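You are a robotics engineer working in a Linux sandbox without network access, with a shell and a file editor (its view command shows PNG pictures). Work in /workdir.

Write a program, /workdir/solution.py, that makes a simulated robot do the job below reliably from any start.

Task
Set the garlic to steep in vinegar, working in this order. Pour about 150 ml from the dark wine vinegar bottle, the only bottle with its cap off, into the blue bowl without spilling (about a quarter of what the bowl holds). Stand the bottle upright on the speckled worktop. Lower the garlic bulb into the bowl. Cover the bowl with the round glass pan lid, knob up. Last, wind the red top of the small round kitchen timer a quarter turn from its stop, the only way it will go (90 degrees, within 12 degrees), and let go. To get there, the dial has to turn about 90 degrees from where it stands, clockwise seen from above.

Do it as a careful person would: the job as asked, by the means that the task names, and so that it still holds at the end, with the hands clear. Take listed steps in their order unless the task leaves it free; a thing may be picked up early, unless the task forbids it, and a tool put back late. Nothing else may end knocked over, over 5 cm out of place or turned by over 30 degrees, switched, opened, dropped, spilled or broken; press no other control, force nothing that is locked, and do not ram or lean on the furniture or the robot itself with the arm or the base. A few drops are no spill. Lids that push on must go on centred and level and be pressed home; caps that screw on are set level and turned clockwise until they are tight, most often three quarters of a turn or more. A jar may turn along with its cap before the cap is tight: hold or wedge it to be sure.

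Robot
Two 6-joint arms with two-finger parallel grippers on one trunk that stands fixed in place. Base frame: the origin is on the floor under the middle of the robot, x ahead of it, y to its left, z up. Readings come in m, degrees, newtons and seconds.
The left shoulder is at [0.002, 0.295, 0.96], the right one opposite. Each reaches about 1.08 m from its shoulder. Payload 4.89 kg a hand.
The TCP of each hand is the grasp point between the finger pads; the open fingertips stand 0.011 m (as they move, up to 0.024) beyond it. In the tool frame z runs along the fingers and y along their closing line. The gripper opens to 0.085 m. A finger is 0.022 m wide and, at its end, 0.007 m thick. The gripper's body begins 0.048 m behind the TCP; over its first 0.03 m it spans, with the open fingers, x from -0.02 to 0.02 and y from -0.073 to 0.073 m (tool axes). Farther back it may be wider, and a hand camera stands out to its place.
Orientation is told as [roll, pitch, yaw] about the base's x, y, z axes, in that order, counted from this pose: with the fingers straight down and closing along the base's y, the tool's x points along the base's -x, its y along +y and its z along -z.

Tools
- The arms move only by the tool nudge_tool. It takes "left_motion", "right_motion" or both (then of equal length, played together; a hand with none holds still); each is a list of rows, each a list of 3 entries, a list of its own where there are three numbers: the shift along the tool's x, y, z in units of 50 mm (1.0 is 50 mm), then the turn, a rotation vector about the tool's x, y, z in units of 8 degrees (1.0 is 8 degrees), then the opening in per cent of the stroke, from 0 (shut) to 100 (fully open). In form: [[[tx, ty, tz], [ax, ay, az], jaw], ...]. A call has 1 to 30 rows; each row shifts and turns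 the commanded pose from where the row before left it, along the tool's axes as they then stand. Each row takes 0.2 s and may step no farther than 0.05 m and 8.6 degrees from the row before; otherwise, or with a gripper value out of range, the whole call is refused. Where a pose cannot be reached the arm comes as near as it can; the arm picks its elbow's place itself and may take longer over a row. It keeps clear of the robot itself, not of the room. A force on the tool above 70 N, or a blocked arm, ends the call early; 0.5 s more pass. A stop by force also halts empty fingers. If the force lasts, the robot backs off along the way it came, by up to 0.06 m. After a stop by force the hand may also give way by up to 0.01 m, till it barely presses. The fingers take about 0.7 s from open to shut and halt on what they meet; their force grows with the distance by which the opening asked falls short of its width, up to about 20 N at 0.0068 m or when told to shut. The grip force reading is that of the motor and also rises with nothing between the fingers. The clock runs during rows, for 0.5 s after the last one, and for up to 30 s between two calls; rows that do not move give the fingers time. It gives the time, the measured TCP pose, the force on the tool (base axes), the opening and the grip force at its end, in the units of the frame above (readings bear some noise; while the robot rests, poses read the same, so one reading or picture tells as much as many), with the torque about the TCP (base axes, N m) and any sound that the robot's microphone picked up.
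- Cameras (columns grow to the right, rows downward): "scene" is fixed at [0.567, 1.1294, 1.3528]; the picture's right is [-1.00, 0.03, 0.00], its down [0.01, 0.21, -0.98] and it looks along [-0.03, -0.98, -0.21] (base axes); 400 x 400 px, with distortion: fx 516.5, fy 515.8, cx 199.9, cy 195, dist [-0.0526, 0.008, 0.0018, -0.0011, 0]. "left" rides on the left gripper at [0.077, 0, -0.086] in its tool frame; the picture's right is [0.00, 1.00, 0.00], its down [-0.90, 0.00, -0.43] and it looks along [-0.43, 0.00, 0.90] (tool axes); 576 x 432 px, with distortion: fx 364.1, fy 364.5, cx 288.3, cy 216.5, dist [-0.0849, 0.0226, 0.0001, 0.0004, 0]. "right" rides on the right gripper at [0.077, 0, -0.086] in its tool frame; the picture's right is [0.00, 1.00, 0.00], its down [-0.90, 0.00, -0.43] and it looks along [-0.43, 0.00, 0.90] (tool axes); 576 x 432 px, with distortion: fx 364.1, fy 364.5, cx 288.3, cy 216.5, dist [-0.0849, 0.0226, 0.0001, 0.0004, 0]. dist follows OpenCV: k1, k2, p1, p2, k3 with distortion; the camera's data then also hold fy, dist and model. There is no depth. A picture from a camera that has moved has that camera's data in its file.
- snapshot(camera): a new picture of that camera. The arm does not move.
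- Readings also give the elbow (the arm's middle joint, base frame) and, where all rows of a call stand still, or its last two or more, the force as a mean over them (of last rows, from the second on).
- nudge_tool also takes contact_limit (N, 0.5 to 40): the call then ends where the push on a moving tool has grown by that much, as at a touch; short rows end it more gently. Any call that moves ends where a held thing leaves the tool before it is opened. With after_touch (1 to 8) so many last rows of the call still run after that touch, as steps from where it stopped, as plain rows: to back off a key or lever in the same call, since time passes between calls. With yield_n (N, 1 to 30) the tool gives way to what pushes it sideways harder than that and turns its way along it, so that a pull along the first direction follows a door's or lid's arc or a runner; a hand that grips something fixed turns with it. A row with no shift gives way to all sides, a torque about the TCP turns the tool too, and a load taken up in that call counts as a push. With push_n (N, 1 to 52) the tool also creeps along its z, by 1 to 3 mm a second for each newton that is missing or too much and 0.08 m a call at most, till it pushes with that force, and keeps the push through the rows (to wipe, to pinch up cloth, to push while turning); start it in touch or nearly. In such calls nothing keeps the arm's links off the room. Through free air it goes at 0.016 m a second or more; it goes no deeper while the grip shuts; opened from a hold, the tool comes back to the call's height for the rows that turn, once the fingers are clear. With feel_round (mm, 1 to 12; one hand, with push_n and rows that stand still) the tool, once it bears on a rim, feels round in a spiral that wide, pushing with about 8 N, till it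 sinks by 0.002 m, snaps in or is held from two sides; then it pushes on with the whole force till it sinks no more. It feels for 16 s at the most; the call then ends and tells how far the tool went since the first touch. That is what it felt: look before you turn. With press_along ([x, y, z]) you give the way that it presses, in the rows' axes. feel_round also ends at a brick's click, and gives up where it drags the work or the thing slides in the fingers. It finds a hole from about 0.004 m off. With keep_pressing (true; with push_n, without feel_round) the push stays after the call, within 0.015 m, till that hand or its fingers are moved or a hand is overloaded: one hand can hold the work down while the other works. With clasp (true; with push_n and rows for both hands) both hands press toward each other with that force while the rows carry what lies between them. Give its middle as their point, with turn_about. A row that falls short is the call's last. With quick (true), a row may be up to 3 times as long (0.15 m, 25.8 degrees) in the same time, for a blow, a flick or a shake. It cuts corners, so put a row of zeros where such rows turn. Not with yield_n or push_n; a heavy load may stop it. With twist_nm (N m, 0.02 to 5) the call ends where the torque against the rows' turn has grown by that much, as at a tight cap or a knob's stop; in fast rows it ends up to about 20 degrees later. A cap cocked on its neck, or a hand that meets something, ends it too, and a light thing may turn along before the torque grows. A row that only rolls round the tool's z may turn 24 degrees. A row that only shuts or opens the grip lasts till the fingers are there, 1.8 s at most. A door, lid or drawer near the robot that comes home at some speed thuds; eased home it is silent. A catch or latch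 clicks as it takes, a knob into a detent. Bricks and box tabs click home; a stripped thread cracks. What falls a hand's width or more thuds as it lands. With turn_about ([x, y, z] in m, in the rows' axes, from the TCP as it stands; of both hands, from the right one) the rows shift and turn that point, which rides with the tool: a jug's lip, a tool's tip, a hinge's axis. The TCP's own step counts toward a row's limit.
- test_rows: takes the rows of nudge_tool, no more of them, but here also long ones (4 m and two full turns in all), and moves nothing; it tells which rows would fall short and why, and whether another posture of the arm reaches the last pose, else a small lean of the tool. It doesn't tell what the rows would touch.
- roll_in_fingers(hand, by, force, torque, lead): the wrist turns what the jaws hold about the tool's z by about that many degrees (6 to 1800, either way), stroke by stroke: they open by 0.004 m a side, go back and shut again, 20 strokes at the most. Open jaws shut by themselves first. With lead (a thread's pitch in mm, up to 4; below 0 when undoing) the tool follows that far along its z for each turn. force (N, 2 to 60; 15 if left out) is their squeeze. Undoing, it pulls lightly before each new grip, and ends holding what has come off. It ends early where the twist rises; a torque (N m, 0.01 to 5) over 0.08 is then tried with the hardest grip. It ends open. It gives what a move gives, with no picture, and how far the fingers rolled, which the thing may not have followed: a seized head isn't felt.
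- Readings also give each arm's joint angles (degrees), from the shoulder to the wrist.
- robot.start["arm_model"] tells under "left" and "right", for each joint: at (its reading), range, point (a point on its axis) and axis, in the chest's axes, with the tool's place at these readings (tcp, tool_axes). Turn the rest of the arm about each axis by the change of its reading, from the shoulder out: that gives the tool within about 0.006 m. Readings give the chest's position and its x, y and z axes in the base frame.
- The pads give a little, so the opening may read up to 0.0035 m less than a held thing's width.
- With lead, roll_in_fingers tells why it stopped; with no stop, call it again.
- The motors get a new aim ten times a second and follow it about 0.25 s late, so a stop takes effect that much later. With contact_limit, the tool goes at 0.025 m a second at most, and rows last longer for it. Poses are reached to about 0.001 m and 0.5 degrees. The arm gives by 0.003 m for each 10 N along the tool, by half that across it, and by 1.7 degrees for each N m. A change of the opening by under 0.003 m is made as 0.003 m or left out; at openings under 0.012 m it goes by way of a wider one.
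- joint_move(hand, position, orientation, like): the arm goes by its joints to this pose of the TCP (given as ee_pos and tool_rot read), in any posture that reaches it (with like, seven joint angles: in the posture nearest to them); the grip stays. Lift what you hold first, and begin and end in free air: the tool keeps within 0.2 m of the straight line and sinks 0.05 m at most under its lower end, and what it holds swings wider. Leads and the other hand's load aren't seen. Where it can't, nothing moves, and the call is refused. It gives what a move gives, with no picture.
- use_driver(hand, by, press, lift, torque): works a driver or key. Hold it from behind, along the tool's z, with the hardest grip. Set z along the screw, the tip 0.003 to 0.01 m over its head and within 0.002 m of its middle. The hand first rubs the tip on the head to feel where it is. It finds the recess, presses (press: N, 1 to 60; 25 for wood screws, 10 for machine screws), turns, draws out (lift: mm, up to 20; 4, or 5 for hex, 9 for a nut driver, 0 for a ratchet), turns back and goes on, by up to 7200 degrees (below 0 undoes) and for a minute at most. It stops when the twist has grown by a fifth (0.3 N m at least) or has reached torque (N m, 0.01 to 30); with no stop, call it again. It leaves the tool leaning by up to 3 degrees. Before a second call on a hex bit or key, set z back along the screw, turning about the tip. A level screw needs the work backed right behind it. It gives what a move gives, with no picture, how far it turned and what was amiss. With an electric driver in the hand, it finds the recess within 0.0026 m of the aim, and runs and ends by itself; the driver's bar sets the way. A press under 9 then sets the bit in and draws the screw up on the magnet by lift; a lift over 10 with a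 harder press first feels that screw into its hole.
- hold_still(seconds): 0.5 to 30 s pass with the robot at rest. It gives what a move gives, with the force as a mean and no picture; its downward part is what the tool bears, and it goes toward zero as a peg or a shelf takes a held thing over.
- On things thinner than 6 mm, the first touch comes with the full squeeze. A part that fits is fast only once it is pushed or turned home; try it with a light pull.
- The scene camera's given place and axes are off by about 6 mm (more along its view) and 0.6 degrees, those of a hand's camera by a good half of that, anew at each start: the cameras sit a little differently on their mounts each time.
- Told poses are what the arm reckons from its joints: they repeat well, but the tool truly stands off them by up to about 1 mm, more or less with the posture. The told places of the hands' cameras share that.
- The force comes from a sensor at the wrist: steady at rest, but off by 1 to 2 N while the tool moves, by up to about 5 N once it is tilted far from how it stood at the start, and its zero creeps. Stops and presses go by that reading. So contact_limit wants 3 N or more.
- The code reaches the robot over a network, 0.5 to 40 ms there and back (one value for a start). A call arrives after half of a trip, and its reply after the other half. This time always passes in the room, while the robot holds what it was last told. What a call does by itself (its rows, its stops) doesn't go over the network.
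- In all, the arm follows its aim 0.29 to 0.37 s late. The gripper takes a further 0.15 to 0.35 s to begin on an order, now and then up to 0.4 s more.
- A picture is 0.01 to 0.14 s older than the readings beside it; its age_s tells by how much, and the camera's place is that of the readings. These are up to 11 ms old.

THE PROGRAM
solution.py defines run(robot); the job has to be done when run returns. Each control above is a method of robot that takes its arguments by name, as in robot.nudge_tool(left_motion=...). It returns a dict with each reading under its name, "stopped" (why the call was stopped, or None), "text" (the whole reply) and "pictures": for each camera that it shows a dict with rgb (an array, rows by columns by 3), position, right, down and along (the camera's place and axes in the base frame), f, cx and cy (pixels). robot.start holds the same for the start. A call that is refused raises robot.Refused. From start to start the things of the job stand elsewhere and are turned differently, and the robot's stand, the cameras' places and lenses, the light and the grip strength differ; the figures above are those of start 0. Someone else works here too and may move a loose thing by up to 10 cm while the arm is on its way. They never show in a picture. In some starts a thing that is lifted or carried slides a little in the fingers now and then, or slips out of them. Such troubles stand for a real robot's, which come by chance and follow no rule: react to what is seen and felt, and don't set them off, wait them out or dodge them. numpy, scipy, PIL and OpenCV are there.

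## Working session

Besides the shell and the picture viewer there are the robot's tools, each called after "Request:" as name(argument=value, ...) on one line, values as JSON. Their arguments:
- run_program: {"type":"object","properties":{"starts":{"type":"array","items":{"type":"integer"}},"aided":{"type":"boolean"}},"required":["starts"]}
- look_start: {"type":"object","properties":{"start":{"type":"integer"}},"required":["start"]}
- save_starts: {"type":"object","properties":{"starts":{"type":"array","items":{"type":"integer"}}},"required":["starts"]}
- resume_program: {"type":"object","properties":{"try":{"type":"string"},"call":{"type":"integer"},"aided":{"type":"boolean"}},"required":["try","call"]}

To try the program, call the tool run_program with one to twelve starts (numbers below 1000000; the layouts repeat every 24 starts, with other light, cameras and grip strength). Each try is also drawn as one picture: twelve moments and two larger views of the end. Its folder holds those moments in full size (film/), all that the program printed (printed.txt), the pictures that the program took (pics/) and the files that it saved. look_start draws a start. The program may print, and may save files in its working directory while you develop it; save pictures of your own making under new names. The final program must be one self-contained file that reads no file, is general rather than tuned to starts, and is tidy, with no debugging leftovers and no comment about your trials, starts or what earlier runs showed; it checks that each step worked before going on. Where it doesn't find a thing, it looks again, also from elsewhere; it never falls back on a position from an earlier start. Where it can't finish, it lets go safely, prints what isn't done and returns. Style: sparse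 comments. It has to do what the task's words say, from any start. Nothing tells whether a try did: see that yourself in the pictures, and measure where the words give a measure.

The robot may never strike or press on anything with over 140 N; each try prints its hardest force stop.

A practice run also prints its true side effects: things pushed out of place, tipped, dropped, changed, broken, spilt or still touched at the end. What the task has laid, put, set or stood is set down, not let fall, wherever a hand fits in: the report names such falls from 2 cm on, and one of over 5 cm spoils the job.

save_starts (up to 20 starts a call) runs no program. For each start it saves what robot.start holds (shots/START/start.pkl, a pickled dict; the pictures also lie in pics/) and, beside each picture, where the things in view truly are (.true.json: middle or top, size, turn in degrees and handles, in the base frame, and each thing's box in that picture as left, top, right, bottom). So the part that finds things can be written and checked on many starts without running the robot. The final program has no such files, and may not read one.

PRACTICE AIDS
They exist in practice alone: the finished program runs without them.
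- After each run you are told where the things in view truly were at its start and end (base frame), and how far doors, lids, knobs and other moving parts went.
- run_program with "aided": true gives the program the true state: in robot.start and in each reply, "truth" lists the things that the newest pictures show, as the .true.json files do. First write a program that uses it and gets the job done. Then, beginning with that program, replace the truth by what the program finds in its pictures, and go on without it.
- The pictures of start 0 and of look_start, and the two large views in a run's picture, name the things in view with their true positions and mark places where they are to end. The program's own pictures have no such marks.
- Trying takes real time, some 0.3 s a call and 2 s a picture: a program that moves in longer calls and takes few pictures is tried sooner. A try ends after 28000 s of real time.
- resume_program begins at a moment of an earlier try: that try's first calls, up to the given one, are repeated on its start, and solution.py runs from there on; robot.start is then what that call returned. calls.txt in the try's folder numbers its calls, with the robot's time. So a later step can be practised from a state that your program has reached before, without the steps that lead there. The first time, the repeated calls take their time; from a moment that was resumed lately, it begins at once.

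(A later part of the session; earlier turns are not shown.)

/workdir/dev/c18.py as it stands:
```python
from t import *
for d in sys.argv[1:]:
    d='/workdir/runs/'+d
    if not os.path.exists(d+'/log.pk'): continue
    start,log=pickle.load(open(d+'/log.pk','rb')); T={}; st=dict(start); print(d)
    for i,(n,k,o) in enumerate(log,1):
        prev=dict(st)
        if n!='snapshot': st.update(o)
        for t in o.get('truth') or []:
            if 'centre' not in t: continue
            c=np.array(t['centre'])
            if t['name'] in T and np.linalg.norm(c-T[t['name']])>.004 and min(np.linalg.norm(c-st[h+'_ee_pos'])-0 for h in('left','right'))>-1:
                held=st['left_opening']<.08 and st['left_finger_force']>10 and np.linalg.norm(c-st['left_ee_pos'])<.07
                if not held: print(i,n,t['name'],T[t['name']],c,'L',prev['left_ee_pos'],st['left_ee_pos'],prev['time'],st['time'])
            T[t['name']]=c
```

Request:
run_program(starts=[5,6,15,16,13,21], aided=true)

```text
start 5: the program ran to its end; ended at 291 s after 203 calls; force stops 0; side effects: none; picture: runs/009_start5/film.png
truly, at the start (base frame, m): wine vinegar bottle middle [0.72, 0.119, 1.071], turned 18.0 degrees; cereal bowl middle [0.56, -0.14, 0.979], turned -90.0 degrees; garlic bulb middle [0.762, 0.025, 0.973], turned -90.0 degrees; saucepan lid middle [0.477, 0.051, 0.974], turned 172.0 degrees; dial middle [0.417, -0.38, 0.993], turned to 0.0 degrees (shut 0.0, open 355.0); mixer lid middle [0.72, -0.37, 1.26], turned -90.0 degrees; mixer jug middle [0.668, -0.37, 1.129], turned -90.0 degrees; mixer dial middle [0.529, -0.43, 0.989], turned to 0.0 degrees (shut 0.0, open 90.0); kitchen timer middle [0.417, -0.38, 0.962], turned 50.0 degrees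; jug mixer plug middle [0.47, -0.628, 1.1], turned -180.0 degrees; back large ring knob middle [0.39, 0.195, 0.872], turned to 0.0 degrees (shut 0.0, open 150.0); jug mixer middle [0.694, -0.37, 1.101], turned -90.0 degrees; bicarbonate lid middle [0.728, -0.05, 1.061], turned -162.0 degrees; jug mixer cord middle [0.523, -0.584, 0.972]; back small ring knob middle [0.39, 0.31, 0.872], turned to 0.0 degrees (shut 0.0, open 150.0); walnut oil bottle cap middle [0.822, 0.01, 1.195], turned -134.0 degrees
truly, at the end (base frame, m): wine vinegar bottle middle [0.624, -0.001, 1.071], turned 25.0 degrees; cereal bowl middle [0.56, -0.14, 0.979], turned -90.0 degrees; corner worktop top [0.68, -0.24, 0.945], turned -90.0 degrees; garlic bulb middle [0.554, -0.128, 0.981], turned -102.0 degrees; saucepan lid middle [0.56, -0.14, 1.042], turned -167.0 degrees; dial middle [0.417, -0.38, 0.993], turned to 90.2 degrees (shut 0.0, open 355.0); jug mixer plug middle [0.47, -0.628, 1.1], turned -180.0 degrees; mixer lid middle [0.72, -0.37, 1.26], turned -90.0 degrees; mixer jug middle [0.668, -0.37, 1.129], turned -90.0 degrees; mixer dial middle [0.529, -0.43, 0.989], turned to 0.0 degrees (shut 0.0, open 90.0); kitchen timer middle [0.417, -0.38, 0.962], turned 49.0 degrees; jug mixer cord middle [0.523, -0.584, 0.972]; jug mixer middle [0.694, -0.37, 1.101], turned -90.0 degrees; back large ring knob middle [0.39, 0.195, 0.872], turned to 0.0 degrees (shut 0.0, open 150.0); cider vinegar bottle cap middle [0.876, 0.115, 1.166], turned -99.0 degrees
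truly, parts that move: dial turns from 0 (shut) to 355 (open) degrees: 0 at the start, 0 to 90.9 on the way, 90.2 at the end; mixer dial turns from 0 (shut) to 90 (open) degrees: 0 at the start, 0 to 0 on the way, 0 at the end; back large ring knob turns from 0 (shut) to 150 (open) degrees: 0 at the start, 0 to 0 on the way, 0 at the end; back small ring knob turns from 0 (shut) to 150 (open) degrees: 0 at the start, 0 to 0 on the way, 0 at the end; front small ring knob turns from 0 (shut) to 150 (open) degrees: 0 at the start, 0 to 0 on the way, 0 at the end; top corner unit drawer slides from 0 (shut) to 475 (open) mm: 0 at the start, 0 to 0 on the way, 0 at the end; oven temperature dial turns from 0 (shut) to 260 (open) degrees: 0 at the start, 0 to 0 on the way, 0 at the end; second corner unit drawer slides from 0 (shut) to 475 (open) mm: 0 at the start, 0 to 0 on the way, 0 at the end
UE [0.56, -0.14, 0.979] 0 
[158] spot bowl 1 0.46 [ 0.5603 -0.1389  0.9452] moved 0.1 home 0.45 TRUE [0.56, -0.14, 0.979] 0 
[160] spot bowl 1 0.53 [ 0.5624 -0.1389  0.9452] moved 0.4 home 0.53 TRUE [0.56, -0.14, 0.979] 0 
[162] set down garlic True above 0.0012 F [-0.4  0.2  2.3]
[165] spot garlic 1 0.65 [ 0.5571 -0.1288  0.9532] moved 2.4 home 0.65 TRUE [0.554, -0.128, 0.981] 0 
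[165] route left 103 gap 0.0545 ends [0.0577 0.0934] len 0.2 zmax 1.116
[167] spot lid 1 0.81 [0.478  0.0511 0.9452] moved 1.2 home 0.81 TRUE [0.477, 0.051, 0.974] 0 
[169] spot lid 1 0.77 [0.478  0.0515 0.9452] moved 0.4 home 0.77 TRUE [0.477, 0.051, 0.974] 0 
[171] spot lid 1 0.78 [0.4777 0.0511 0.9452] moved 0.6 home 0.78 TRUE [0.477, 0.051, 0.974] 0 
[173] spot lid 1 0.77 [0.4775 0.0515 0.9452] moved 0.6 home 0.77 TRUE [0.477, 0.051, 0.974] 0 
[173] grasp lid gap 0.0592 q [ 27.   5. 108. 124.  90.  -3.] TRUE [0.477, 0.051, 0.974] 0 
[175]   opening 0.0409 F [-0.7 -0.9  0.8] off [-0.2969 -0.2946  0.506 ]
[176]   lifted 0.0409 F [ 0.   0.5 -2.2] M [-0.07  0.01 -0.01] TRUE [0.477, 0.051, 0.974] 0 
[177] route left 86 gap 0.0178 ends [0.0312 0.0178] len 0.36 zmax 1.116
[180] spot bowl 1 0.42 [ 0.5575 -0.1389  0.9452] moved 5.0 home 0.42 TRUE [0.56, -0.14, 0.979] 0 
[182] spot bowl 1 0.39 [ 0.5603 -0.1389  0.9452] moved 2.9 home 0.39 TRUE [0.56, -0.14, 0.979] 0 
[184] set down lid True above 0.0112 F [-0.5 -0.3 -1. ]
[187] spot lid 1 0.67 [ 0.5613 -0.1383  1.0132] moved 0.9 home 0.67 TRUE [0.56, -0.14, 1.042] 0 
[188] spot bowl 1 0.64 [ 0.5607 -0.1393  0.9452] moved 0.6 home 0.64 TRUE [0.56, -0.14, 0.979] 0 
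[188] route left 103 gap 0.0492 ends [0.089 0.105] len 0.45 zmax 1.28
[189] route right 103 gap 0.0599 ends [0.078 0.06 ] len 0.21 zmax 1.29
[191] spot timer 1 0.92 [ 0.4165 -0.38    0.9452] moved 0.4 home 0.92 TRUE [0.417, -0.38, 0.993] None 0.0
[193] spot timer 1 0.82 [ 0.4166 -0.38    0.9452] moved 0.0 home 0.82 TRUE [0.417, -0.38, 0.993] None 0.0
[195] spot timer 1 0.82 [ 0.4163 -0.38    0.9452] moved 0.4 home 0.82 TRUE [0.417, -0.38, 0.993] None 0.0
[195] grasp timer gap 0.06 q [-16. -20. 126. 107.  90. -66.] TRUE [0.417, -0.38, 0.993] None 0.0
[197]   opening 0.062 F [ 0.  -0.3  0.7] off [-0.1     0.1     0.2845]
[200] wound None 91.09986220081836 0 F [-1.4 -0.1  7.3] M [0.05 0.13 0.  ] TRUE [0.417, -0.38, 0.993] None 90.9
[202] route right 103 gap 0.066 ends [0.0689 0.076 ] len 0.21 zmax 1.29
Done: about 162 ml poured, timer wound by 91 degrees
cpu 41 calls 203 rss 571

start 6: the program ran to its end; ended at 261 s after 177 calls; force stops 0; side effects: none; picture: runs/009_start6/film.png
truly, at the start (base frame, m): wine vinegar bottle middle [0.804, 0.11, 1.071], turned -159.0 degrees; cereal bowl middle [0.571, -0.143, 0.979], turned 12.0 degrees; garlic bulb middle [0.762, 0.025, 0.973], turned -90.0 degrees; saucepan lid middle [0.467, 0.063, 0.974], turned -171.0 degrees; dial middle [0.49, -0.305, 0.993], turned to 0.0 degrees (shut 0.0, open 355.0); mixer lid middle [0.72, -0.37, 1.26], turned -90.0 degrees; mixer jug middle [0.668, -0.37, 1.129], turned -90.0 degrees; kitchen timer middle [0.49, -0.305, 0.962], turned -177.0 degrees; mixer dial middle [0.529, -0.43, 0.989], turned to 0.0 degrees (shut 0.0, open 90.0); jug mixer plug middle [0.47, -0.628, 1.1], turned -180.0 degrees; jug mixer middle [0.694, -0.37, 1.101], turned -90.0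 degrees; bicarbonate lid middle [0.728, -0.05, 1.061], turned -162.0 degrees; back large ring knob middle [0.39, 0.195, 0.872], turned to 0.0 degrees (shut 0.0, open 150.0)
truly, at the end (base frame, m): wine vinegar bottle middle [0.605, -0.001, 1.071], turned -178.0 degrees; cereal bowl middle [0.571, -0.143, 0.979], turned 12.0 degrees; garlic bulb middle [0.564, -0.135, 0.981], turned -100.0 degrees; saucepan lid middle [0.571, -0.141, 1.042], turned 159.0 degrees; dial middle [0.49, -0.305, 0.993], turned to 0.0 degrees (shut 0.0, open 355.0); jug mixer plug middle [0.47, -0.628, 1.1], turned -180.0 degrees; mixer lid middle [0.72, -0.37, 1.26], turned -90.0 degrees; mixer jug middle [0.668, -0.37, 1.129], turned -90.0 degrees; mixer dial middle [0.529, -0.43, 0.989], turned to 0.0 degrees (shut 0.0, open 90.0); kitchen timer middle [0.49, -0.305, 0.962], turned -177.0 degrees; jug mixer cord middle [0.523, -0.584, 0.972]; jug mixer middle [0.694, -0.37, 1.101], turned -90.0 degrees; back small ring knob middle [0.39, 0.31, 0.872], turned to 0.0 degrees (shut 0.0, open 150.0); back large ring knob middle [0.39, 0.195, 0.872], turned to 0.0 degrees (shut 0.0, open 150.0); front small ring knob middle [0.39, 0.425, 0.872], turned to 0.0 degrees (shut 0.0, open 150.0); cider vinegar bottle cap middle [0.876, 0.115, 1.166], turned -99.0 degrees
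truly, parts that move: dial turns from 0 (shut) to 355 (open) degrees: 0 at the start, 0 to 0 on the way, 0 at the end; mixer dial turns from 0 (shut) to 90 (open) degrees: 0 at the start, 0 to 0 on the way, 0 at the end; back large ring knob turns from 0 (shut) to 150 (open) degrees: 0 at the start, 0 to 0 on the way, 0 at the end; back small ring knob turns from 0 (shut) to 150 (open) degrees: 0 at the start, 0 to 0 on the way, 0 at the end; front small ring knob turns from 0 (shut) to 150 (open) degrees: 0 at the start, 0 to 0 on the way, 0 at the end; top corner unit drawer slides from 0 (shut) to 475 (open) mm: 0 at the start, 0 to 0 on the way, 0 at the end; oven temperature dial turns from 0 (shut) to 260 (open) degrees: 0 at the start, 0 to 0 on the way, 0 at the end
0.9447] moved 0.3 home 0.29 TRUE [0.762, 0.025, 0.973] 0 
[138] grasp garlic gap 0.0065 q [ 15.  33.  90. 158.  75. -10.] TRUE [0.762, 0.025, 0.973] 0 
[140]   opening 0.0532 F [ 1.7 -2.5  1.8] off [0.1446 0.2383 0.1761]
[141]   lifted 0.0532 F [ 2.  -2.7  0.4] M [0.4 0.3 0.1] TRUE [0.762, 0.025, 0.985] 0 
[142] route left 103 gap 0.0242 ends [0.0242 0.0529] len 0.5 zmax 1.195
[144] spot bowl 1 0.52 [ 0.57   -0.1423  0.9447] moved 2.3 home 0.52 TRUE [0.571, -0.143, 0.979] 0 
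[146] spot bowl 1 0.45 [ 0.5726 -0.1438  0.9447] moved 2.9 home 0.49 TRUE [0.571, -0.143, 0.979] 0 
[148] spot bowl 1 0.44 [ 0.5719 -0.1446  0.9447] moved 2.8 home 0.44 TRUE [0.571, -0.143, 0.979] 0 
[151] set down garlic True above 0.003 F [ 0.9 -1.4  2.4]
[154] spot garlic 1 0.67 [ 0.5655 -0.1366  0.9527] moved 0.9 home 0.67 TRUE [0.564, -0.135, 0.981] 0 
[154] route left 103 gap 0.0316 ends [0.0507 0.0934] len 0.23 zmax 1.118
[156] spot lid 1 0.83 [0.4673 0.0627 0.9447] moved 0.4 home 0.83 TRUE [0.467, 0.063, 0.974] 0 
[158] spot lid 1 0.81 [0.4674 0.0627 0.9447] moved 0.0 home 0.81 TRUE [0.467, 0.063, 0.974] 0 
[160] spot lid 1 0.82 [0.4671 0.0627 0.9447] moved 0.4 home 0.82 TRUE [0.467, 0.063, 0.974] 0 
[162] spot lid 1 0.8 [0.4673 0.0627 0.9447] moved 0.0 home 0.8 TRUE [0.467, 0.063, 0.974] 0 
[162] grasp lid gap 0.0592 q [ 27.   3. 111. 124.  89.  -3.] TRUE [0.467, 0.063, 0.974] 0 
[164]   opening 0.0407 F [ 0.2 -1.6  1.4] off [-0.3969 -0.2946  0.3898]
[165]   lifted 0.0407 F [ 0.5 -0.8 -2.9] M [0.12 0.1  0.01] TRUE [0.467, 0.063, 0.986] 0 
[166] route left 86 gap 0.014 ends [0.0229 0.0142] len 0.45 zmax 1.156
[168] spot bowl 1 0.52 [ 0.5711 -0.1431  0.9447] moved 1.7 home 0.52 TRUE [0.571, -0.143, 0.979] 0 
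[170] spot bowl 1 0.43 [ 0.5709 -0.1427  0.9447] moved 0.9 home 0.43 TRUE [0.571, -0.143, 0.979] 0 
[172] set down lid True above -0.0002 F [ 0.1 -0.7 -0.8]
[175] spot lid 1 0.66 [ 0.5705 -0.1404  1.0127] moved 1.1 home 0.69 TRUE [0.571, -0.141, 1.042] 0 
[176] spot bowl 1 0.6 [ 0.5709 -0.1427  0.9447] moved 0.0 home 0.6 TRUE [0.571, -0.143, 0.979] 0 
[176] route left 103 gap 0.0275 ends [0.0669 0.104 ] len 0.46 zmax 1.28
wind_timer: there is no room for the hand
wind_timer: there is no room for the hand
wind_timer: there is no room for the hand
wind_timer: there is no room for the hand
wind_timer: there is no room for the hand
wind_timer: there is no room for the hand
Stopped: there is no room for the hand. Not done: wind the timer, clear the hands
cpu 39 calls 177 rss 572

start 15: the program ran to its end; ended at 286 s after 188 calls; force stops 0; side effects: none; picture: runs/009_start15/film.png
truly, at the start (base frame, m): wine vinegar bottle middle [0.877, 0.118, 1.071], turned 180.0 degrees; cereal bowl middle [0.66, -0.14, 0.979], turned -90.0 degrees; corner worktop top [0.78, -0.24, 0.945], turned -90.0 degrees; garlic bulb middle [0.792, 0.114, 0.973], turned 75.0 degrees; saucepan lid middle [0.578, 0.058, 0.974], turned 85.0 degrees; dial middle [0.514, -0.24, 0.993], turned to 0.0 degrees (shut 0.0, open 355.0); kitchen timer middle [0.514, -0.24, 0.962], turned -11.0 degrees; back large ring knob middle [0.49, 0.195, 0.872], turned to 0.0 degrees (shut 0.0, open 150.0)
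truly, at the end (base frame, m): wine vinegar bottle middle [0.858, 0.045, 1.071], turned 171.0 degrees; cereal bowl middle [0.66, -0.14, 0.979], turned -90.0 degrees; corner worktop top [0.78, -0.24, 0.945], turned -90.0 degrees; garlic bulb middle [0.659, -0.14, 0.981], turned 43.0 degrees; saucepan lid middle [0.659, -0.139, 1.042], turned 52.0 degrees; dial middle [0.514, -0.24, 0.993], turned to 89.3 degrees (shut 0.0, open 355.0); jug mixer plug middle [0.57, -0.628, 1.1], turned -180.0 degrees; mixer dial middle [0.629, -0.43, 0.989], turned to 0.0 degrees (shut 0.0, open 90.0); kitchen timer middle [0.514, -0.24, 0.962], turned -12.0 degrees; back small ring knob middle [0.49, 0.31, 0.872], turned to 0.0 degrees (shut 0.0, open 150.0); mixer lid middle [0.82, -0.37, 1.26], turned -90.0 degrees; mixer jug middle [0.768, -0.37, 1.129], turned -90.0 degrees; back large ring knob middle [0.49, 0.195, 0.872], turned to 0.0 degrees (shut 0.0, open 150.0); jug mixer cord middle [0.623, -0.584, 0.972]
truly, parts that move: dial turns from 0 (shut) to 355 (open) degrees: 0 at the start, 0 to 90.1 on the way, 89.3 at the end; back large ring knob turns from 0 (shut) to 150 (open) degrees: 0 at the start, 0 to 0 on the way, 0 at the end; back small ring knob turns from 0 (shut) to 150 (open) degrees: 0 at the start, 0 to 0 on the way, 0 at the end; front small ring knob turns from 0 (shut) to 150 (open) degrees: 0 at the start, 0 to 0 on the way, 0 at the end; mixer dial turns from 0 (shut) to 90 (open) degrees: 0 at the start, 0 to 0 on the way, 0 at the end; top corner unit drawer slides from 0 (shut) to 475 (open) mm: 0 at the start, 0 to 0 on the way, 0 at the end; oven temperature dial turns from 0 (shut) to 260 (open) degrees: 0 at the start, 0 to 0 on the way, 0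 at the end
me 0.48 TRUE [0.66, -0.14, 0.979] 0 
[143] spot bowl 1 0.45 [ 0.6596 -0.1396  0.9445] moved 0.0 home 0.45 TRUE [0.66, -0.14, 0.979] 0 
[145] spot bowl 1 0.44 [ 0.6603 -0.1415  0.9445] moved 2.0 home 0.44 TRUE [0.66, -0.14, 0.979] 0 
[148] set down garlic True above 0.0011 F [-0.3 -0.5  1.7]
[151] spot garlic 1 0.61 [ 0.6608 -0.1403  0.9525] moved 1.8 home 0.61 TRUE [0.659, -0.14, 0.981] 0 
[151] route left 85 gap 0.0583 ends [0.0583 0.0934] len 0.21 zmax 1.114
[153] spot lid 1 0.84 [0.5781 0.0581 0.9445] moved 0.0 home 0.84 TRUE [0.578, 0.058, 0.974] 0 
[155] spot lid 1 0.82 [0.5782 0.0585 0.9445] moved 0.4 home 0.83 TRUE [0.578, 0.058, 0.974] 0 
[157] spot lid 1 0.82 [0.5783 0.0585 0.9445] moved 0.0 home 0.82 TRUE [0.578, 0.058, 0.974] 0 
[159] spot lid 1 0.76 [0.5787 0.0585 0.9445] moved 0.4 home 0.77 TRUE [0.578, 0.058, 0.974] 0 
[159] grasp lid gap 0.0592 q [ 23.  15.  96. 122.  91.   3.] TRUE [0.578, 0.058, 0.974] 0 
[161]   opening 0.0408 F [-1.7  0.6  2.3] off [-0.9946 -0.1751  0.0903]
[162]   lifted 0.0408 F [-0.4 -0.4 -2.9] M [ 0.09 -0.05  0.01] TRUE [0.578, 0.058, 0.985] 0 
[163] route left 52 gap 0.0116 ends [0.052  0.0116] len 0.28 zmax 1.113
[166] spot bowl 1 0.44 [ 0.6586 -0.1379  0.9445] moved 3.9 home 0.44 TRUE [0.66, -0.14, 0.979] 0 
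[168] spot bowl 1 0.38 [ 0.6391 -0.1484  0.9445] moved 22.3 home 0.35 TRUE [0.66, -0.14, 0.979] 0 
[169] set down lid True above 0.0076 F [ 0.5 -0.9 -0.5]
[172] spot lid 1 0.7 [ 0.6592 -0.139   1.0125] moved 1.1 home 0.7 TRUE [0.659, -0.139, 1.042] 0 
[173] spot bowl 1 0.76 [ 0.6598 -0.14    0.9445] moved 0.4 home 0.76 TRUE [0.66, -0.14, 0.979] 0 
[173] route left 69 gap 0.0719 ends [0.078  0.1885] len 0.48 zmax 1.282
[174] route right 103 gap 0.0711 ends [0.1806 0.0711] len 0.28 zmax 1.289
[176] spot timer 1 0.93 [ 0.5135 -0.24    0.9445] moved 0.4 home 0.94 TRUE [0.514, -0.24, 0.993] None 0.0
[178] spot timer 1 0.91 [ 0.5136 -0.2396  0.9445] moved 0.4 home 0.91 TRUE [0.514, -0.24, 0.993] None 0.0
[180] spot timer 1 0.83 [ 0.5132 -0.2404  0.9445] moved 0.9 home 0.83 TRUE [0.514, -0.24, 0.993] None 0.0
[180] grasp timer gap 0.0394 q [  6.   0. 110. 111.  90. -44.] TRUE [0.514, -0.24, 0.993] None 0.0
[182]   opening 0.0616 F [0.  0.6 0.4] off [0.2    0.1    0.2688]
[185] wound None 91.1 0 F [-1.9 -0.5  7. ] M [0.01 0.   0.05] TRUE [0.514, -0.24, 0.993] None 90.1
[187] route right 103 gap 0.0683 ends [0.0683 0.1796] len 0.29 zmax 1.29
Done: about 160 ml poured, timer wound by 91 degrees
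cpu 41 calls 188 rss 585

start 16: the program ran to its end; ended at 299 s after 203 calls; force stops 0; side effects: none; picture: runs/009_start16/film.png
truly, at the start (base frame, m): wine vinegar bottle middle [0.87, 0.114, 1.071], turned -97.0 degrees; cereal bowl middle [0.685, -0.143, 0.979], turned -88.0 degrees; corner worktop top [0.78, -0.24, 0.945], turned -90.0 degrees; garlic bulb middle [0.739, 0.002, 0.973], turned -176.0 degrees; saucepan lid middle [0.6, 0.04, 0.974], turned -90.0 degrees; dial middle [0.558, -0.378, 0.993], turned to 0.0 degrees (shut 0.0, open 355.0); front large ring knob middle [0.49, 0.54, 0.872], turned to 0.0 degrees (shut 0.0, open 150.0); front small ring knob middle [0.49, 0.425, 0.872], turned to 0.0 degrees (shut 0.0, open 150.0)
truly, at the end (base frame, m): wine vinegar bottle middle [0.845, 0.106, 1.071], turned -88.0 degrees; cereal bowl middle [0.685, -0.143, 0.979], turned -88.0 degrees; corner worktop top [0.78, -0.24, 0.945], turned -90.0 degrees; garlic bulb middle [0.683, -0.143, 0.981], turned 175.0 degrees; saucepan lid middle [0.683, -0.139, 1.042], turned -111.0 degrees; dial middle [0.558, -0.378, 0.993], turned to 90.3 degrees (shut 0.0, open 355.0); jug mixer plug middle [0.57, -0.628, 1.1], turned -180.0 degrees; kitchen timer middle [0.558, -0.378, 0.962], turned -66.0 degrees; mixer dial middle [0.629, -0.43, 0.989], turned to 0.0 degrees (shut 0.0, open 90.0); mixer lid middle [0.82, -0.37, 1.26], turned -90.0 degrees; mixer jug middle [0.768, -0.37, 1.129], turned -90.0 degrees; jug mixer cord middle [0.623, -0.584, 0.972]
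truly, parts that move: dial turns from 0 (shut) to 355 (open) degrees: 0 at the start, 0 to 91 on the way, 90.3 at the end; front large ring knob turns from 0 (shut) to 150 (open) degrees: 0 at the start, 0 to 0 on the way, 0 at the end; front small ring knob turns from 0 (shut) to 150 (open) degrees: 0 at the start, 0 to 0 on the way, 0 at the end; back small ring knob turns from 0 (shut) to 150 (open) degrees: 0 at the start, 0 to 0 on the way, 0 at the end; back large ring knob turns from 0 (shut) to 150 (open) degrees: 0 at the start, 0 to 0 on the way, 0 at the end; mixer dial turns from 0 (shut) to 90 (open) degrees: 0 at the start, 0 to 0 on the way, 0 at the end; top corner unit drawer slides from 0 (shut) to 475 (open) mm: 0 at the start, 0 to 0 on the way, 0 at the end
.63 TRUE [0.6, 0.04, 0.974] 0 
[159] spot lid 1 0.69 [0.6777 0.0399 0.9454] moved 77.1 home 0.13 TRUE [0.677, 0.038, 0.974] 0 
[160] route left 103 gap 0.089 ends [0.089  0.0976] len 0.06 zmax 1.122
[162] route left 103 gap 0.0978 ends [0.0984 0.0978] len 0.13 zmax 1.122
[164] spot lid 2 0.65 [0.6777 0.0399 0.9454] moved 77.1 home 0.07 TRUE [0.677, 0.038, 0.974] 0 
[164] route left 101 gap 0.0934 ends [0.1212 0.0934] len 0.08 zmax 1.122
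[166] spot lid 1 0.77 [0.6781 0.0399 0.9454] moved 0.4 home 0.77 TRUE [0.677, 0.038, 0.974] 0 
[168] spot lid 1 0.74 [0.6778 0.0399 0.9454] moved 0.0 home 0.74 TRUE [0.677, 0.038, 0.974] 0 
[170] spot lid 1 0.65 [0.6775 0.0395 0.9454] moved 0.6 home 0.66 TRUE [0.677, 0.038, 0.974] 0 
[172] spot lid 1 0.64 [0.6781 0.0399 0.9454] moved 0.6 home 0.64 TRUE [0.677, 0.038, 0.974] 0 
[172] grasp lid gap 0.0592 q [ 21.  27.  79. 117.  90.   1.] TRUE [0.677, 0.038, 0.974] 0 
[174]   opening 0.0408 F [-0.4 -0.9  0.3] off [0.1054 0.0249 0.2186]
[175]   lifted 0.0408 F [-0.3 -0.6 -3.5] M [ 0.08 -0.04  0.  ] TRUE [0.677, 0.038, 0.986] 0 
[176] route left 47 gap 0.0082 ends [0.0266 0.0082] len 0.32 zmax 1.117
[179] spot bowl 1 0.42 [ 0.686  -0.1412  0.9454] moved 1.7 home 0.42 TRUE [0.685, -0.143, 0.979] 0 
[181] spot bowl 1 0.37 [ 0.6841 -0.1387  0.9454] moved 3.2 home 0.37 TRUE [0.685, -0.143, 0.979] 0 
[183] set down lid True above 0.0002 F [-0.4 -0.8 -2.1]
[186] spot lid 1 0.68 [ 0.684  -0.1369  1.0134] moved 0.0 home 0.68 TRUE [0.683, -0.139, 1.042] 0 
[187] spot bowl 1 0.72 [ 0.6856 -0.141   0.9454] moved 2.7 home 0.75 TRUE [0.685, -0.143, 0.979] 0 
[187] route left 69 gap 0.062 ends [0.0766 0.1894] len 0.49 zmax 1.283
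[188] route right 103 gap 0.0274 ends [0.1823 0.0274] len 0.26 zmax 1.291
[190] spot timer 1 0.91 [ 0.5574 -0.3777  0.9454] moved 1.1 home 0.91 TRUE [0.558, -0.378, 0.993] None 0.0
[192] spot timer 1 0.88 [ 0.5575 -0.3773  0.9454] moved 0.4 home 0.88 TRUE [0.558, -0.378, 0.993] None 0.0
[194] spot timer 1 0.79 [ 0.5579 -0.3781  0.9454] moved 0.9 home 0.79 TRUE [0.558, -0.378, 0.993] None 0.0
[195] grasp timer gap 0.0236 q [-11.   2. 108. 110.  90. -61.] TRUE [0.558, -0.378, 0.993] None 0.0
[197]   opening 0.0612 F [-0.5 -0.7 -0.2] off [ 0.4   -0.4   -0.303]
[200] wound None 91.09989893447782 0 F [-0.4 -0.5  7.1] M [0.1  0.35 0.04] TRUE [0.558, -0.378, 0.993] None 91.0
[202] route right 103 gap 0.0341 ends [0.0341 0.1811] len 0.26 zmax 1.29
Done: about 156 ml poured, timer wound by 91 degrees
cpu 42 calls 203 rss 573

start 13: the program ran to its end; ended at 287 s after 192 calls; force stops 0; side effects: none; picture: runs/009_start13/film.png
truly, at the start (base frame, m): wine vinegar bottle middle [0.804, 0.11, 1.071], turned -159.0 degrees; cereal bowl middle [0.56, -0.14, 0.979], turned -90.0 degrees; corner worktop top [0.68, -0.24, 0.945], turned -90.0 degrees; garlic bulb middle [0.671, 0.083, 0.973], turned -173.0 degrees; saucepan lid middle [0.5, 0.04, 0.974], turned -90.0 degrees; dial middle [0.488, -0.292, 0.993], turned to 0.0 degrees (shut 0.0, open 355.0); front large ring knob middle [0.39, 0.54, 0.872], turned to 0.0 degrees (shut 0.0, open 150.0); kitchen timer middle [0.488, -0.292, 0.962], turned -98.0 degrees; mixer lid middle [0.72, -0.37, 1.26], turned -90.0 degrees; front small ring knob middle [0.39, 0.425, 0.872], turned to 0.0 degrees (shut 0.0, open 150.0); mixer jug middle [0.668, -0.37, 1.129], turned -90.0 degrees; mixer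 dial middle [0.529, -0.43, 0.989], turned to 0.0 degrees (shut 0.0, open 90.0)
truly, at the end (base frame, m): wine vinegar bottle middle [0.784, 0.107, 1.071], turned -159.0 degrees; cereal bowl middle [0.56, -0.14, 0.979], turned -90.0 degrees; corner worktop top [0.68, -0.24, 0.945], turned -90.0 degrees; garlic bulb middle [0.56, -0.14, 0.981], turned 174.0 degrees; saucepan lid middle [0.561, -0.14, 1.042], turned -141.0 degrees; dial middle [0.488, -0.295, 0.993], turned to 83.8 degrees (shut 0.0, open 355.0); jug mixer plug middle [0.47, -0.628, 1.1], turned -180.0 degrees; mixer lid middle [0.72, -0.37, 1.26], turned -90.0 degrees; mixer jug middle [0.668, -0.37, 1.129], turned -90.0 degrees; mixer dial middle [0.529, -0.43, 0.989], turned to 0.0 degrees (shut 0.0, open 90.0); kitchen timer middle [0.488, -0.295, 0.962], turned -104.0 degrees; jug mixer cord middle [0.523, -0.584, 0.972]; jug mixer middle [0.694, -0.37, 1.101], turned -90.0 degrees; back small ring knob middle [0.39, 0.31, 0.872], turned to 0.0 degrees (shut 0.0, open 150.0); back large ring knob middle [0.39, 0.195, 0.872], turned to 0.0 degrees (shut 0.0, open 150.0)
truly, parts that move: dial turns from 0 (shut) to 355 (open) degrees: 0 at the start, 0 to 84.6 on the way, 83.8 at the end; front large ring knob turns from 0 (shut) to 150 (open) degrees: 0 at the start, 0 to 0 on the way, 0 at the end; front small ring knob turns from 0 (shut) to 150 (open) degrees: 0 at the start, 0 to 0 on the way, 0 at the end; mixer dial turns from 0 (shut) to 90 (open) degrees: 0 at the start, 0 to 0 on the way, 0 at the end; back small ring knob turns from 0 (shut) to 150 (open) degrees: 0 at the start, 0 to 0 on the way, 0 at the end; back large ring knob turns from 0 (shut) to 150 (open) degrees: 0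 at the start, 0 to 0 on the way, 0 at the end; top corner unit drawer slides from 0 (shut) to 475 (open) mm: 0 at the start, 0 to 0 on the way, 0 at the end; oven temperature dial turns from 0 (shut) to 260 (open) degrees: 0 at the start, 0 to 0 on the way, 0 at the end
home 0.47 TRUE [0.56, -0.14, 0.979] 0 
[145] spot bowl 1 0.41 [ 0.5594 -0.1395  0.9446] moved 0.4 home 0.43 TRUE [0.56, -0.14, 0.979] 0 
[147] spot bowl 1 0.46 [ 0.5616 -0.1414  0.9446] moved 2.8 home 0.45 TRUE [0.56, -0.14, 0.979] 0 
[150] set down garlic True above 0.0013 F [-1.   1.1  0.6]
[153] spot garlic 1 0.66 [ 0.5614 -0.1414  0.9526] moved 0.4 home 0.66 TRUE [0.56, -0.14, 0.981] 0 
[153] route left 103 gap 0.0583 ends [0.0583 0.0934] len 0.19 zmax 1.113
[156] spot lid 1 0.83 [0.5008 0.0404 0.9446] moved 0.9 home 0.83 TRUE [0.5, 0.04, 0.974] 0 
[158] spot lid 1 0.8 [0.5008 0.0404 0.9446] moved 0.0 home 0.8 TRUE [0.5, 0.04, 0.974] 0 
[160] spot lid 1 0.79 [0.5006 0.0404 0.9446] moved 0.0 home 0.79 TRUE [0.5, 0.04, 0.974] 0 
[162] spot lid 1 0.7 [0.5007 0.04   0.9446] moved 0.4 home 0.71 TRUE [0.5, 0.04, 0.974] 0 
[163] grasp lid gap 0.0592 q [ 27.   9. 105. 123.  90.  -3.] TRUE [0.5, 0.04, 0.974] 0 
[165]   opening 0.0403 F [-1.1  1.2  0.5] off [-0.0969 -0.0946  0.5664]
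[166]   lifted 0.0403 F [-0.3  1.1 -3. ] M [-0.18 -0.02 -0.05] TRUE [0.5, 0.04, 0.986] 0 
[167] route left 86 gap 0.0179 ends [0.0256 0.0179] len 0.3 zmax 1.114
[169] spot bowl 1 0.61 [ 0.5608 -0.1392  0.9446] moved 2.2 home 0.61 TRUE [0.56, -0.14, 0.979] 0 
[171] spot bowl 1 0.42 [ 0.5609 -0.1395  0.9446] moved 0.3 home 0.42 TRUE [0.56, -0.14, 0.979] 0 
[172] set down lid True above -0.0001 F [-0.5  0.7 -1.8]
[175] spot lid 1 0.68 [ 0.5613 -0.1402  1.0126] moved 0.4 home 0.68 TRUE [0.561, -0.14, 1.042] 0 
[176] spot bowl 1 0.62 [ 0.5609 -0.1397  0.9446] moved 0.0 home 0.62 TRUE [0.56, -0.14, 0.979] 0 
[176] route left 103 gap 0.0445 ends [0.0929 0.104 ] len 0.44 zmax 1.28
[177] route right 103 gap 0.006 ends [0.0759 0.006 ] len 0.27 zmax 1.29
[179] spot timer 1 0.87 [ 0.4874 -0.2924  0.9446] moved 0.0 home 0.87 TRUE [0.488, -0.292, 0.993] None 0.0
[181] spot timer 1 0.75 [ 0.4875 -0.2928  0.9446] moved 0.4 home 0.75 TRUE [0.488, -0.292, 0.993] None 0.0
[183] spot timer 1 0.8 [ 0.4872 -0.2932  0.9446] moved 0.4 home 0.8 TRUE [0.488, -0.292, 0.993] None 0.0
[184] grasp timer gap -0.01 q [ -1.  -6. 116. 110.  90. -41.] TRUE [0.488, -0.292, 0.993] None 0.0
[186]   opening 0.0616 F [ 0.5 -0.1  0.2] off [ 0.3    -0.4     1.0449]
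[189] wound None 90.79969962832632 0 F [ 1.7 -1.1  4.5] M [0.06 0.03 0.02] TRUE [0.488, -0.295, 0.993] None 84.6
[191] route right 103 gap 0.0082 ends [0.0082 0.0767] len 0.33 zmax 1.29
Done: about 165 ml poured, timer wound by 91 degrees
cpu 40 calls 192 rss 586

start 21: the program ran to its end; ended at 283 s after 189 calls; force stops 0; side effects: none; picture: runs/009_start21/film.png
truly, at the start (base frame, m): wine vinegar bottle middle [0.854, 0.11, 1.071], turned -159.0 degrees; cereal bowl middle [0.561, -0.134, 0.979], turned 94.0 degrees; corner worktop top [0.73, -0.24, 0.945], turned -90.0 degrees; garlic bulb middle [0.812, 0.025, 0.973], turned -90.0 degrees; saucepan lid middle [0.567, 0.071, 0.974], turned 167.0 degrees; dial middle [0.513, -0.362, 0.993], turned to 0.0 degrees (shut 0.0, open 355.0); front large ring knob middle [0.44, 0.54, 0.872], turned to 0.0 degrees (shut 0.0, open 150.0); front small ring knob middle [0.44, 0.425, 0.872], turned to 0.0 degrees (shut 0.0, open 150.0); kitchen timer middle [0.513, -0.362, 0.962], turned -65.0 degrees
truly, at the end (base frame, m): wine vinegar bottle middle [0.713, -0.122, 1.071], turned -179.0 degrees; cereal bowl middle [0.561, -0.134, 0.979], turned 94.0 degrees; corner worktop top [0.73, -0.24, 0.945], turned -90.0 degrees; garlic bulb middle [0.555, -0.128, 0.981], turned -90.0 degrees; saucepan lid middle [0.561, -0.131, 1.042], turned 137.0 degrees; dial middle [0.512, -0.362, 0.993], turned to 89.0 degrees (shut 0.0, open 355.0); jug mixer plug middle [0.52, -0.628, 1.1], turned -180.0 degrees; kitchen timer middle [0.512, -0.362, 0.962], turned -66.0 degrees; mixer dial middle [0.579, -0.43, 0.989], turned to 0.0 degrees (shut 0.0, open 90.0); mixer lid middle [0.77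, -0.37, 1.26], turned -90.0 degrees; mixer jug middle [0.718, -0.37, 1.129], turned -90.0 degrees; jug mixer cord middle [0.573, -0.584, 0.972]
truly, parts that move: dial turns from 0 (shut) to 355 (open) degrees: 0 at the start, 0 to 89.7 on the way, 89 at the end; front large ring knob turns from 0 (shut) to 150 (open) degrees: 0 at the start, 0 to 0 on the way, 0 at the end; front small ring knob turns from 0 (shut) to 150 (open) degrees: 0 at the start, 0 to 0 on the way, 0 at the end; back small ring knob turns from 0 (shut) to 150 (open) degrees: 0 at the start, 0 to 0 on the way, 0 at the end; back large ring knob turns from 0 (shut) to 150 (open) degrees: 0 at the start, 0 to 0 on the way, 0 at the end; mixer dial turns from 0 (shut) to 90 (open) degrees: 0 at the start, 0 to 0 on the way, 0 at the end; top corner unit drawer slides from 0 (shut) to 475 (open) mm: 0 at the start, 0 to 0 on the way, 0 at the end; oven temperature dial turns from 0 (shut) to 260 (open) degrees: 0 at the start, 0 to 0 on the way, 0 at the end
 
[145] spot bowl 1 0.47 [ 0.5605 -0.1329  0.9454] moved 0.0 home 0.47 TRUE [0.561, -0.134, 0.979] 0 
[147] spot bowl 1 0.38 [ 0.5627 -0.1329  0.9454] moved 2.2 home 0.41 TRUE [0.561, -0.134, 0.979] 0 
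[149] set down garlic True above 0.0031 F [ 0.8 -0.2  1.4]
[152] spot garlic 1 0.71 [ 0.556  -0.129   0.9534] moved 0.6 home 0.71 TRUE [0.555, -0.128, 0.981] 0 
[152] route left 103 gap 0.0598 ends [0.0598 0.0934] len 0.2 zmax 1.114
[154] spot lid 1 0.88 [0.5669 0.0715 0.9454] moved 0.0 home 0.88 TRUE [0.567, 0.071, 0.974] 0 
[156] spot lid 1 0.8 [0.567  0.0719 0.9454] moved 0.4 home 0.8 TRUE [0.567, 0.071, 0.974] 0 
[158] spot lid 1 0.77 [0.5671 0.0715 0.9454] moved 0.4 home 0.77 TRUE [0.567, 0.071, 0.974] 0 
[160] spot lid 1 0.84 [0.5672 0.0715 0.9454] moved 0.0 home 0.84 TRUE [0.567, 0.071, 0.974] 0 
[160] grasp lid gap 0.0592 q [ 22.  13.  99. 122.  90.   2.] TRUE [0.567, 0.071, 0.974] 0 
[162]   opening 0.0406 F [ 1.2 -0.6  0.4] off [-0.1946  0.3249 -0.0812]
[163]   lifted 0.0406 F [ 1.2 -0.3 -2.6] M [ 0.04  0.21 -0.07] TRUE [0.567, 0.071, 0.986] 0 
[164] route left 101 gap 0.0176 ends [0.0176 0.0252] len 0.34 zmax 1.147
[166] spot bowl 1 0.48 [ 0.5606 -0.1333  0.9454] moved 0.0 home 0.48 TRUE [0.561, -0.134, 0.979] 0 
[168] spot bowl 1 0.39 [ 0.5608 -0.1328  0.9454] moved 2.0 home 0.43 TRUE [0.561, -0.134, 0.979] 0 
[170] set down lid True above -0.0001 F [ 1.9 -0.7 -2.1]
[173] spot lid 1 0.69 [ 0.5606 -0.1301  1.0134] moved 1.1 home 0.69 TRUE [0.561, -0.131, 1.042] 0 
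[174] spot bowl 1 0.44 [ 0.5568 -0.1414  0.9454] moved 11.1 home 0.83 TRUE [0.561, -0.134, 0.979] 0 
[174] route left 103 gap 0.0936 ends [0.0936 0.154 ] len 0.44 zmax 1.28
[175] route right 103 gap 0.025 ends [0.1281 0.025 ] len 0.24 zmax 1.289
[177] spot timer 1 0.88 [ 0.5124 -0.3615  0.9454] moved 0.4 home 0.88 TRUE [0.513, -0.362, 0.993] None 0.0
[179] spot timer 1 0.86 [ 0.5124 -0.3615  0.9454] moved 0.0 home 0.86 TRUE [0.513, -0.362, 0.993] None 0.0
[181] spot timer 1 0.77 [ 0.5117 -0.3623  0.9454] moved 0.9 home 0.77 TRUE [0.513, -0.362, 0.993] None 0.0
[181] grasp timer gap 0.0187 q [-10.  -4. 114. 110.  90. -60.] TRUE [0.513, -0.362, 0.993] None 0.0
[183]   opening 0.0616 F [-0.2  0.2  3.2] off [0.     0.7    0.6973]
[186] wound None 91.00000000000001 0 F [-1.1  0.7  7.4] M [-0.11  0.03  0.03] TRUE [0.512, -0.362, 0.993] None 89.7
[188] route right 103 gap 0.026 ends [0.026  0.1278] len 0.24 zmax 1.29
Done: about 157 ml poured, timer wound by 91 degrees
cpu 42 calls 189 rss 565
```

```bash
cd /workdir; for s in 5 6 15 16 13 21; do echo "== $s"; grep -E "weigh|poured|: the|stand |pour plan|grasp (bottle|garlic)|set down bottle|STOPPED|SOUND" runs/009_start$s/printed.txt | cut -c1-150; done; cd dev; python3 c18.py 009_start{5,6,15,16,13,21} | cut -c1-200; python3 - <<'E'
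import cv2,numpy as np
ims=[cv2.resize(cv2.imread(f'/workdir/runs/009_start{s}/room.png'),None,fx=2,fy=2,interpolation=cv2.INTER_NEAREST) for s in (6,13)]
cv2.imwrite('/workdir/dev/m.png',np.hstack(ims))
E
```

```text
== 5
[38] grasp bottle gap 0.0523 q [  9.  20.  91.   0. -75.  -6.] TRUE [0.72, 0.119, 1.071] 0 
[41] pour plan -25.0 -0.01 0.0 gap 0.0223 [[  27.   16.   85.  -10.  -92.    0.]
[46] weigh None None [ -0.3   1.9 -10.3]
[121] weigh None None [ 0.5  1.4 -8.6]
[121] poured 162.0106802733213 F [ 0.5  1.4 -8.6]
[122] stand 111 [0.628  0.     0.9452] cost 2.7 best before reach 2.69
[124] set down bottle True above 0.0059 F [-0.4  1.5 -5.3]
[139] grasp garlic gap 0.0047 q [ 14.  33.  83. 141.  73. -12.] TRUE [0.762, 0.025, 0.973] 0 
add_garlic: the left hand met something
[149] grasp garlic gap 0.0025 q [ 15.  33.  88. 157.  75. -10.] TRUE [0.762, 0.025, 0.973] 0 
Done: about 162 ml poured, timer wound by 91 degrees
== 6
[37] grasp bottle gap 0.0192 q [ 10.  31.  75.  -4. -81.  -3.] TRUE [0.804, 0.11, 1.071] 0 
[40] pour plan -25.0 -0.01 0.0 gap 0.0232 [[  27.   17.   83.  -10.  -92.    1.]
[45] weigh None None [ 3.4 -2.8 -9.1]
[120] weigh None None [ 2.9 -3.5 -7.9]
[120] poured 162.0106802733213 F [ 2.9 -3.5 -7.9]
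[121] stand 127 [0.604  0.     0.9447] cost 2.84 best before reach 2.77
[123] set down bottle True above -0.0001 F [ 2.8 -4.5 -6.6]
[138] grasp garlic gap 0.0065 q [ 15.  33.  90. 158.  75. -10.] TRUE [0.762, 0.025, 0.973] 0 
wind_timer: there is no room for the hand
wind_timer: there is no room for the hand
wind_timer: there is no room for the hand
wind_timer: there is no room for the hand
wind_timer: there is no room for the hand
wind_timer: there is no room for the hand
Stopped: there is no room for the hand. Not done: wind the timer, clear the hands
== 15
[37] grasp bottle gap 0.022 q [  6.  41.  59. -11. -73.  -7.] TRUE [0.877, 0.118, 1.071] 0 
[40] pour plan -25.0 -0.01 0.0 gap 0.0229 [[  22.   26.   70.  -13.  -88.   -1.]
[45] weigh None None [  0.1   0.5 -11.1]
[118] weigh None None [-0.1  0.2 -9.1]
[118] poured 160.43432568919033 F [-0.1  0.2 -9.1]
[119] stand 94 [0.856  0.048  0.9445] cost 1.18 best before reach 1.12
[121] set down bottle True above 0.0077 F [ 0.6 -0.1 -5.7]
[135] grasp garlic gap 0.0193 q [ 14.  37.  70. 121.  93.  14.] TRUE [0.792, 0.114, 0.973] 0 
Done: about 160 ml poured, timer wound by 91 degrees
== 16
[37] grasp bottle gap 0.0218 q [  9.  40.  61. -10. -79.  -4.] TRUE [0.87, 0.114, 1.071] 0 
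[40] pour plan -25.0 0.0 0.0 gap 0.0215 [[  22.   30.   64.  -17.  -87.   -1.]
[45] weigh None None [ 0.8 -1.5 -9.1]
[118] weigh None None [ 0.  -2.  -7.3]
[118] poured 155.74694272521515 F [ 0.  -2.  -7.3]
[119] stand 73 [0.844  0.108  0.9454] cost 3.45 best before reach 3.44
[121] set down bottle True above 0.0002 F [ 0.  -2.7 -4.2]
[137] grasp garlic gap 0.0204 q [ 22.  37.  70. 121.  90.   2.] TRUE [0.739, 0.002, 0.973] 0 
Done: about 156 ml poured, timer wound by 91 degrees
== 13
[37] grasp bottle gap 0.0215 q [ 12.  31.  75.  -4. -87.  -1.] TRUE [0.804, 0.11, 1.071] 0 
[40] pour plan -35.0 -0.01 0.0 gap 0.0147 [[  23.   18.   82.  -10.  -78.   -4.]
[45] weigh None None [ -1.5   2.4 -13. ]
[118] weigh None None [ -1.    1.9 -10.8]
[118] poured 165.1843221520543 F [ -1.    1.9 -10.8]
[119] stand 75 [0.784  0.108  0.9446] cost 0.62 best before reach 0.61
[121] set down bottle True above -0.0001 F [ -1.4   1.4 -10. ]
[136] grasp garlic gap 0.0304 q [ 18.  24.  91. 129.  89.  -2.] TRUE [0.671, 0.083, 0.973] 0 
Done: about 165 ml poured, timer wound by 91 degrees
== 21
[38] grasp bottle gap 0.0187 q [  9.  37.  64.  -9. -80.  -4.] TRUE [0.854, 0.11, 1.071] 0 
[41] pour plan -45.0 -0.01 0.0 gap 0.0228 [[ 18.  22.  76. -14. -65. -10.]
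[46] weigh None None [ 4.2 -0.7 -9.3]
[119] weigh None None [ 4.  -0.2 -8.4]
[119] poured 157.30247230118098 F [ 4.  -0.2 -8.4]
[120] stand 142 [ 0.712  -0.12    0.9454] cost 1.37 best before reach 1.29
[122] set down bottle True above -0.0001 F [ 3.8 -0.2 -6.5]
[137] grasp garlic gap 0.0054 q [ 15.  39.  74. 141.  78. -22.] TRUE [0.812, 0.025, 0.973] 0 
Done: about 157 ml poured, timer wound by 91 degrees
/workdir/runs/009_start5
163 nudge_tool garlic bulb [ 0.562 -0.139  0.984] [ 0.554 -0.128  0.981] L [0.5616, -0.1379, 0.9852] [0.5616, -0.1379, 0.9852] 225.5 226.7
/workdir/runs/009_start6
152 nudge_tool garlic bulb [ 0.571 -0.146  0.984] [ 0.564 -0.135  0.981] L [0.5699, -0.1434, 0.9865] [0.5699, -0.1434, 0.9865] 217.3 218.6
/workdir/runs/009_start15
/workdir/runs/009_start16
158 nudge_tool saucepan lid [0.6   0.04  0.974] [0.677 0.038 0.974] L [0.5854, 0.0481, 1.088] [0.5904, 0.0456, 1.0606] 226.3 228.8
/workdir/runs/009_start13
/workdir/runs/009_start21
150 nudge_tool garlic bulb [ 0.562 -0.134  0.984] [ 0.555 -0.128  0.981] L [0.5593, -0.1319, 0.9873] [0.5593, -0.1319, 0.9874] 217.1 218.4
```

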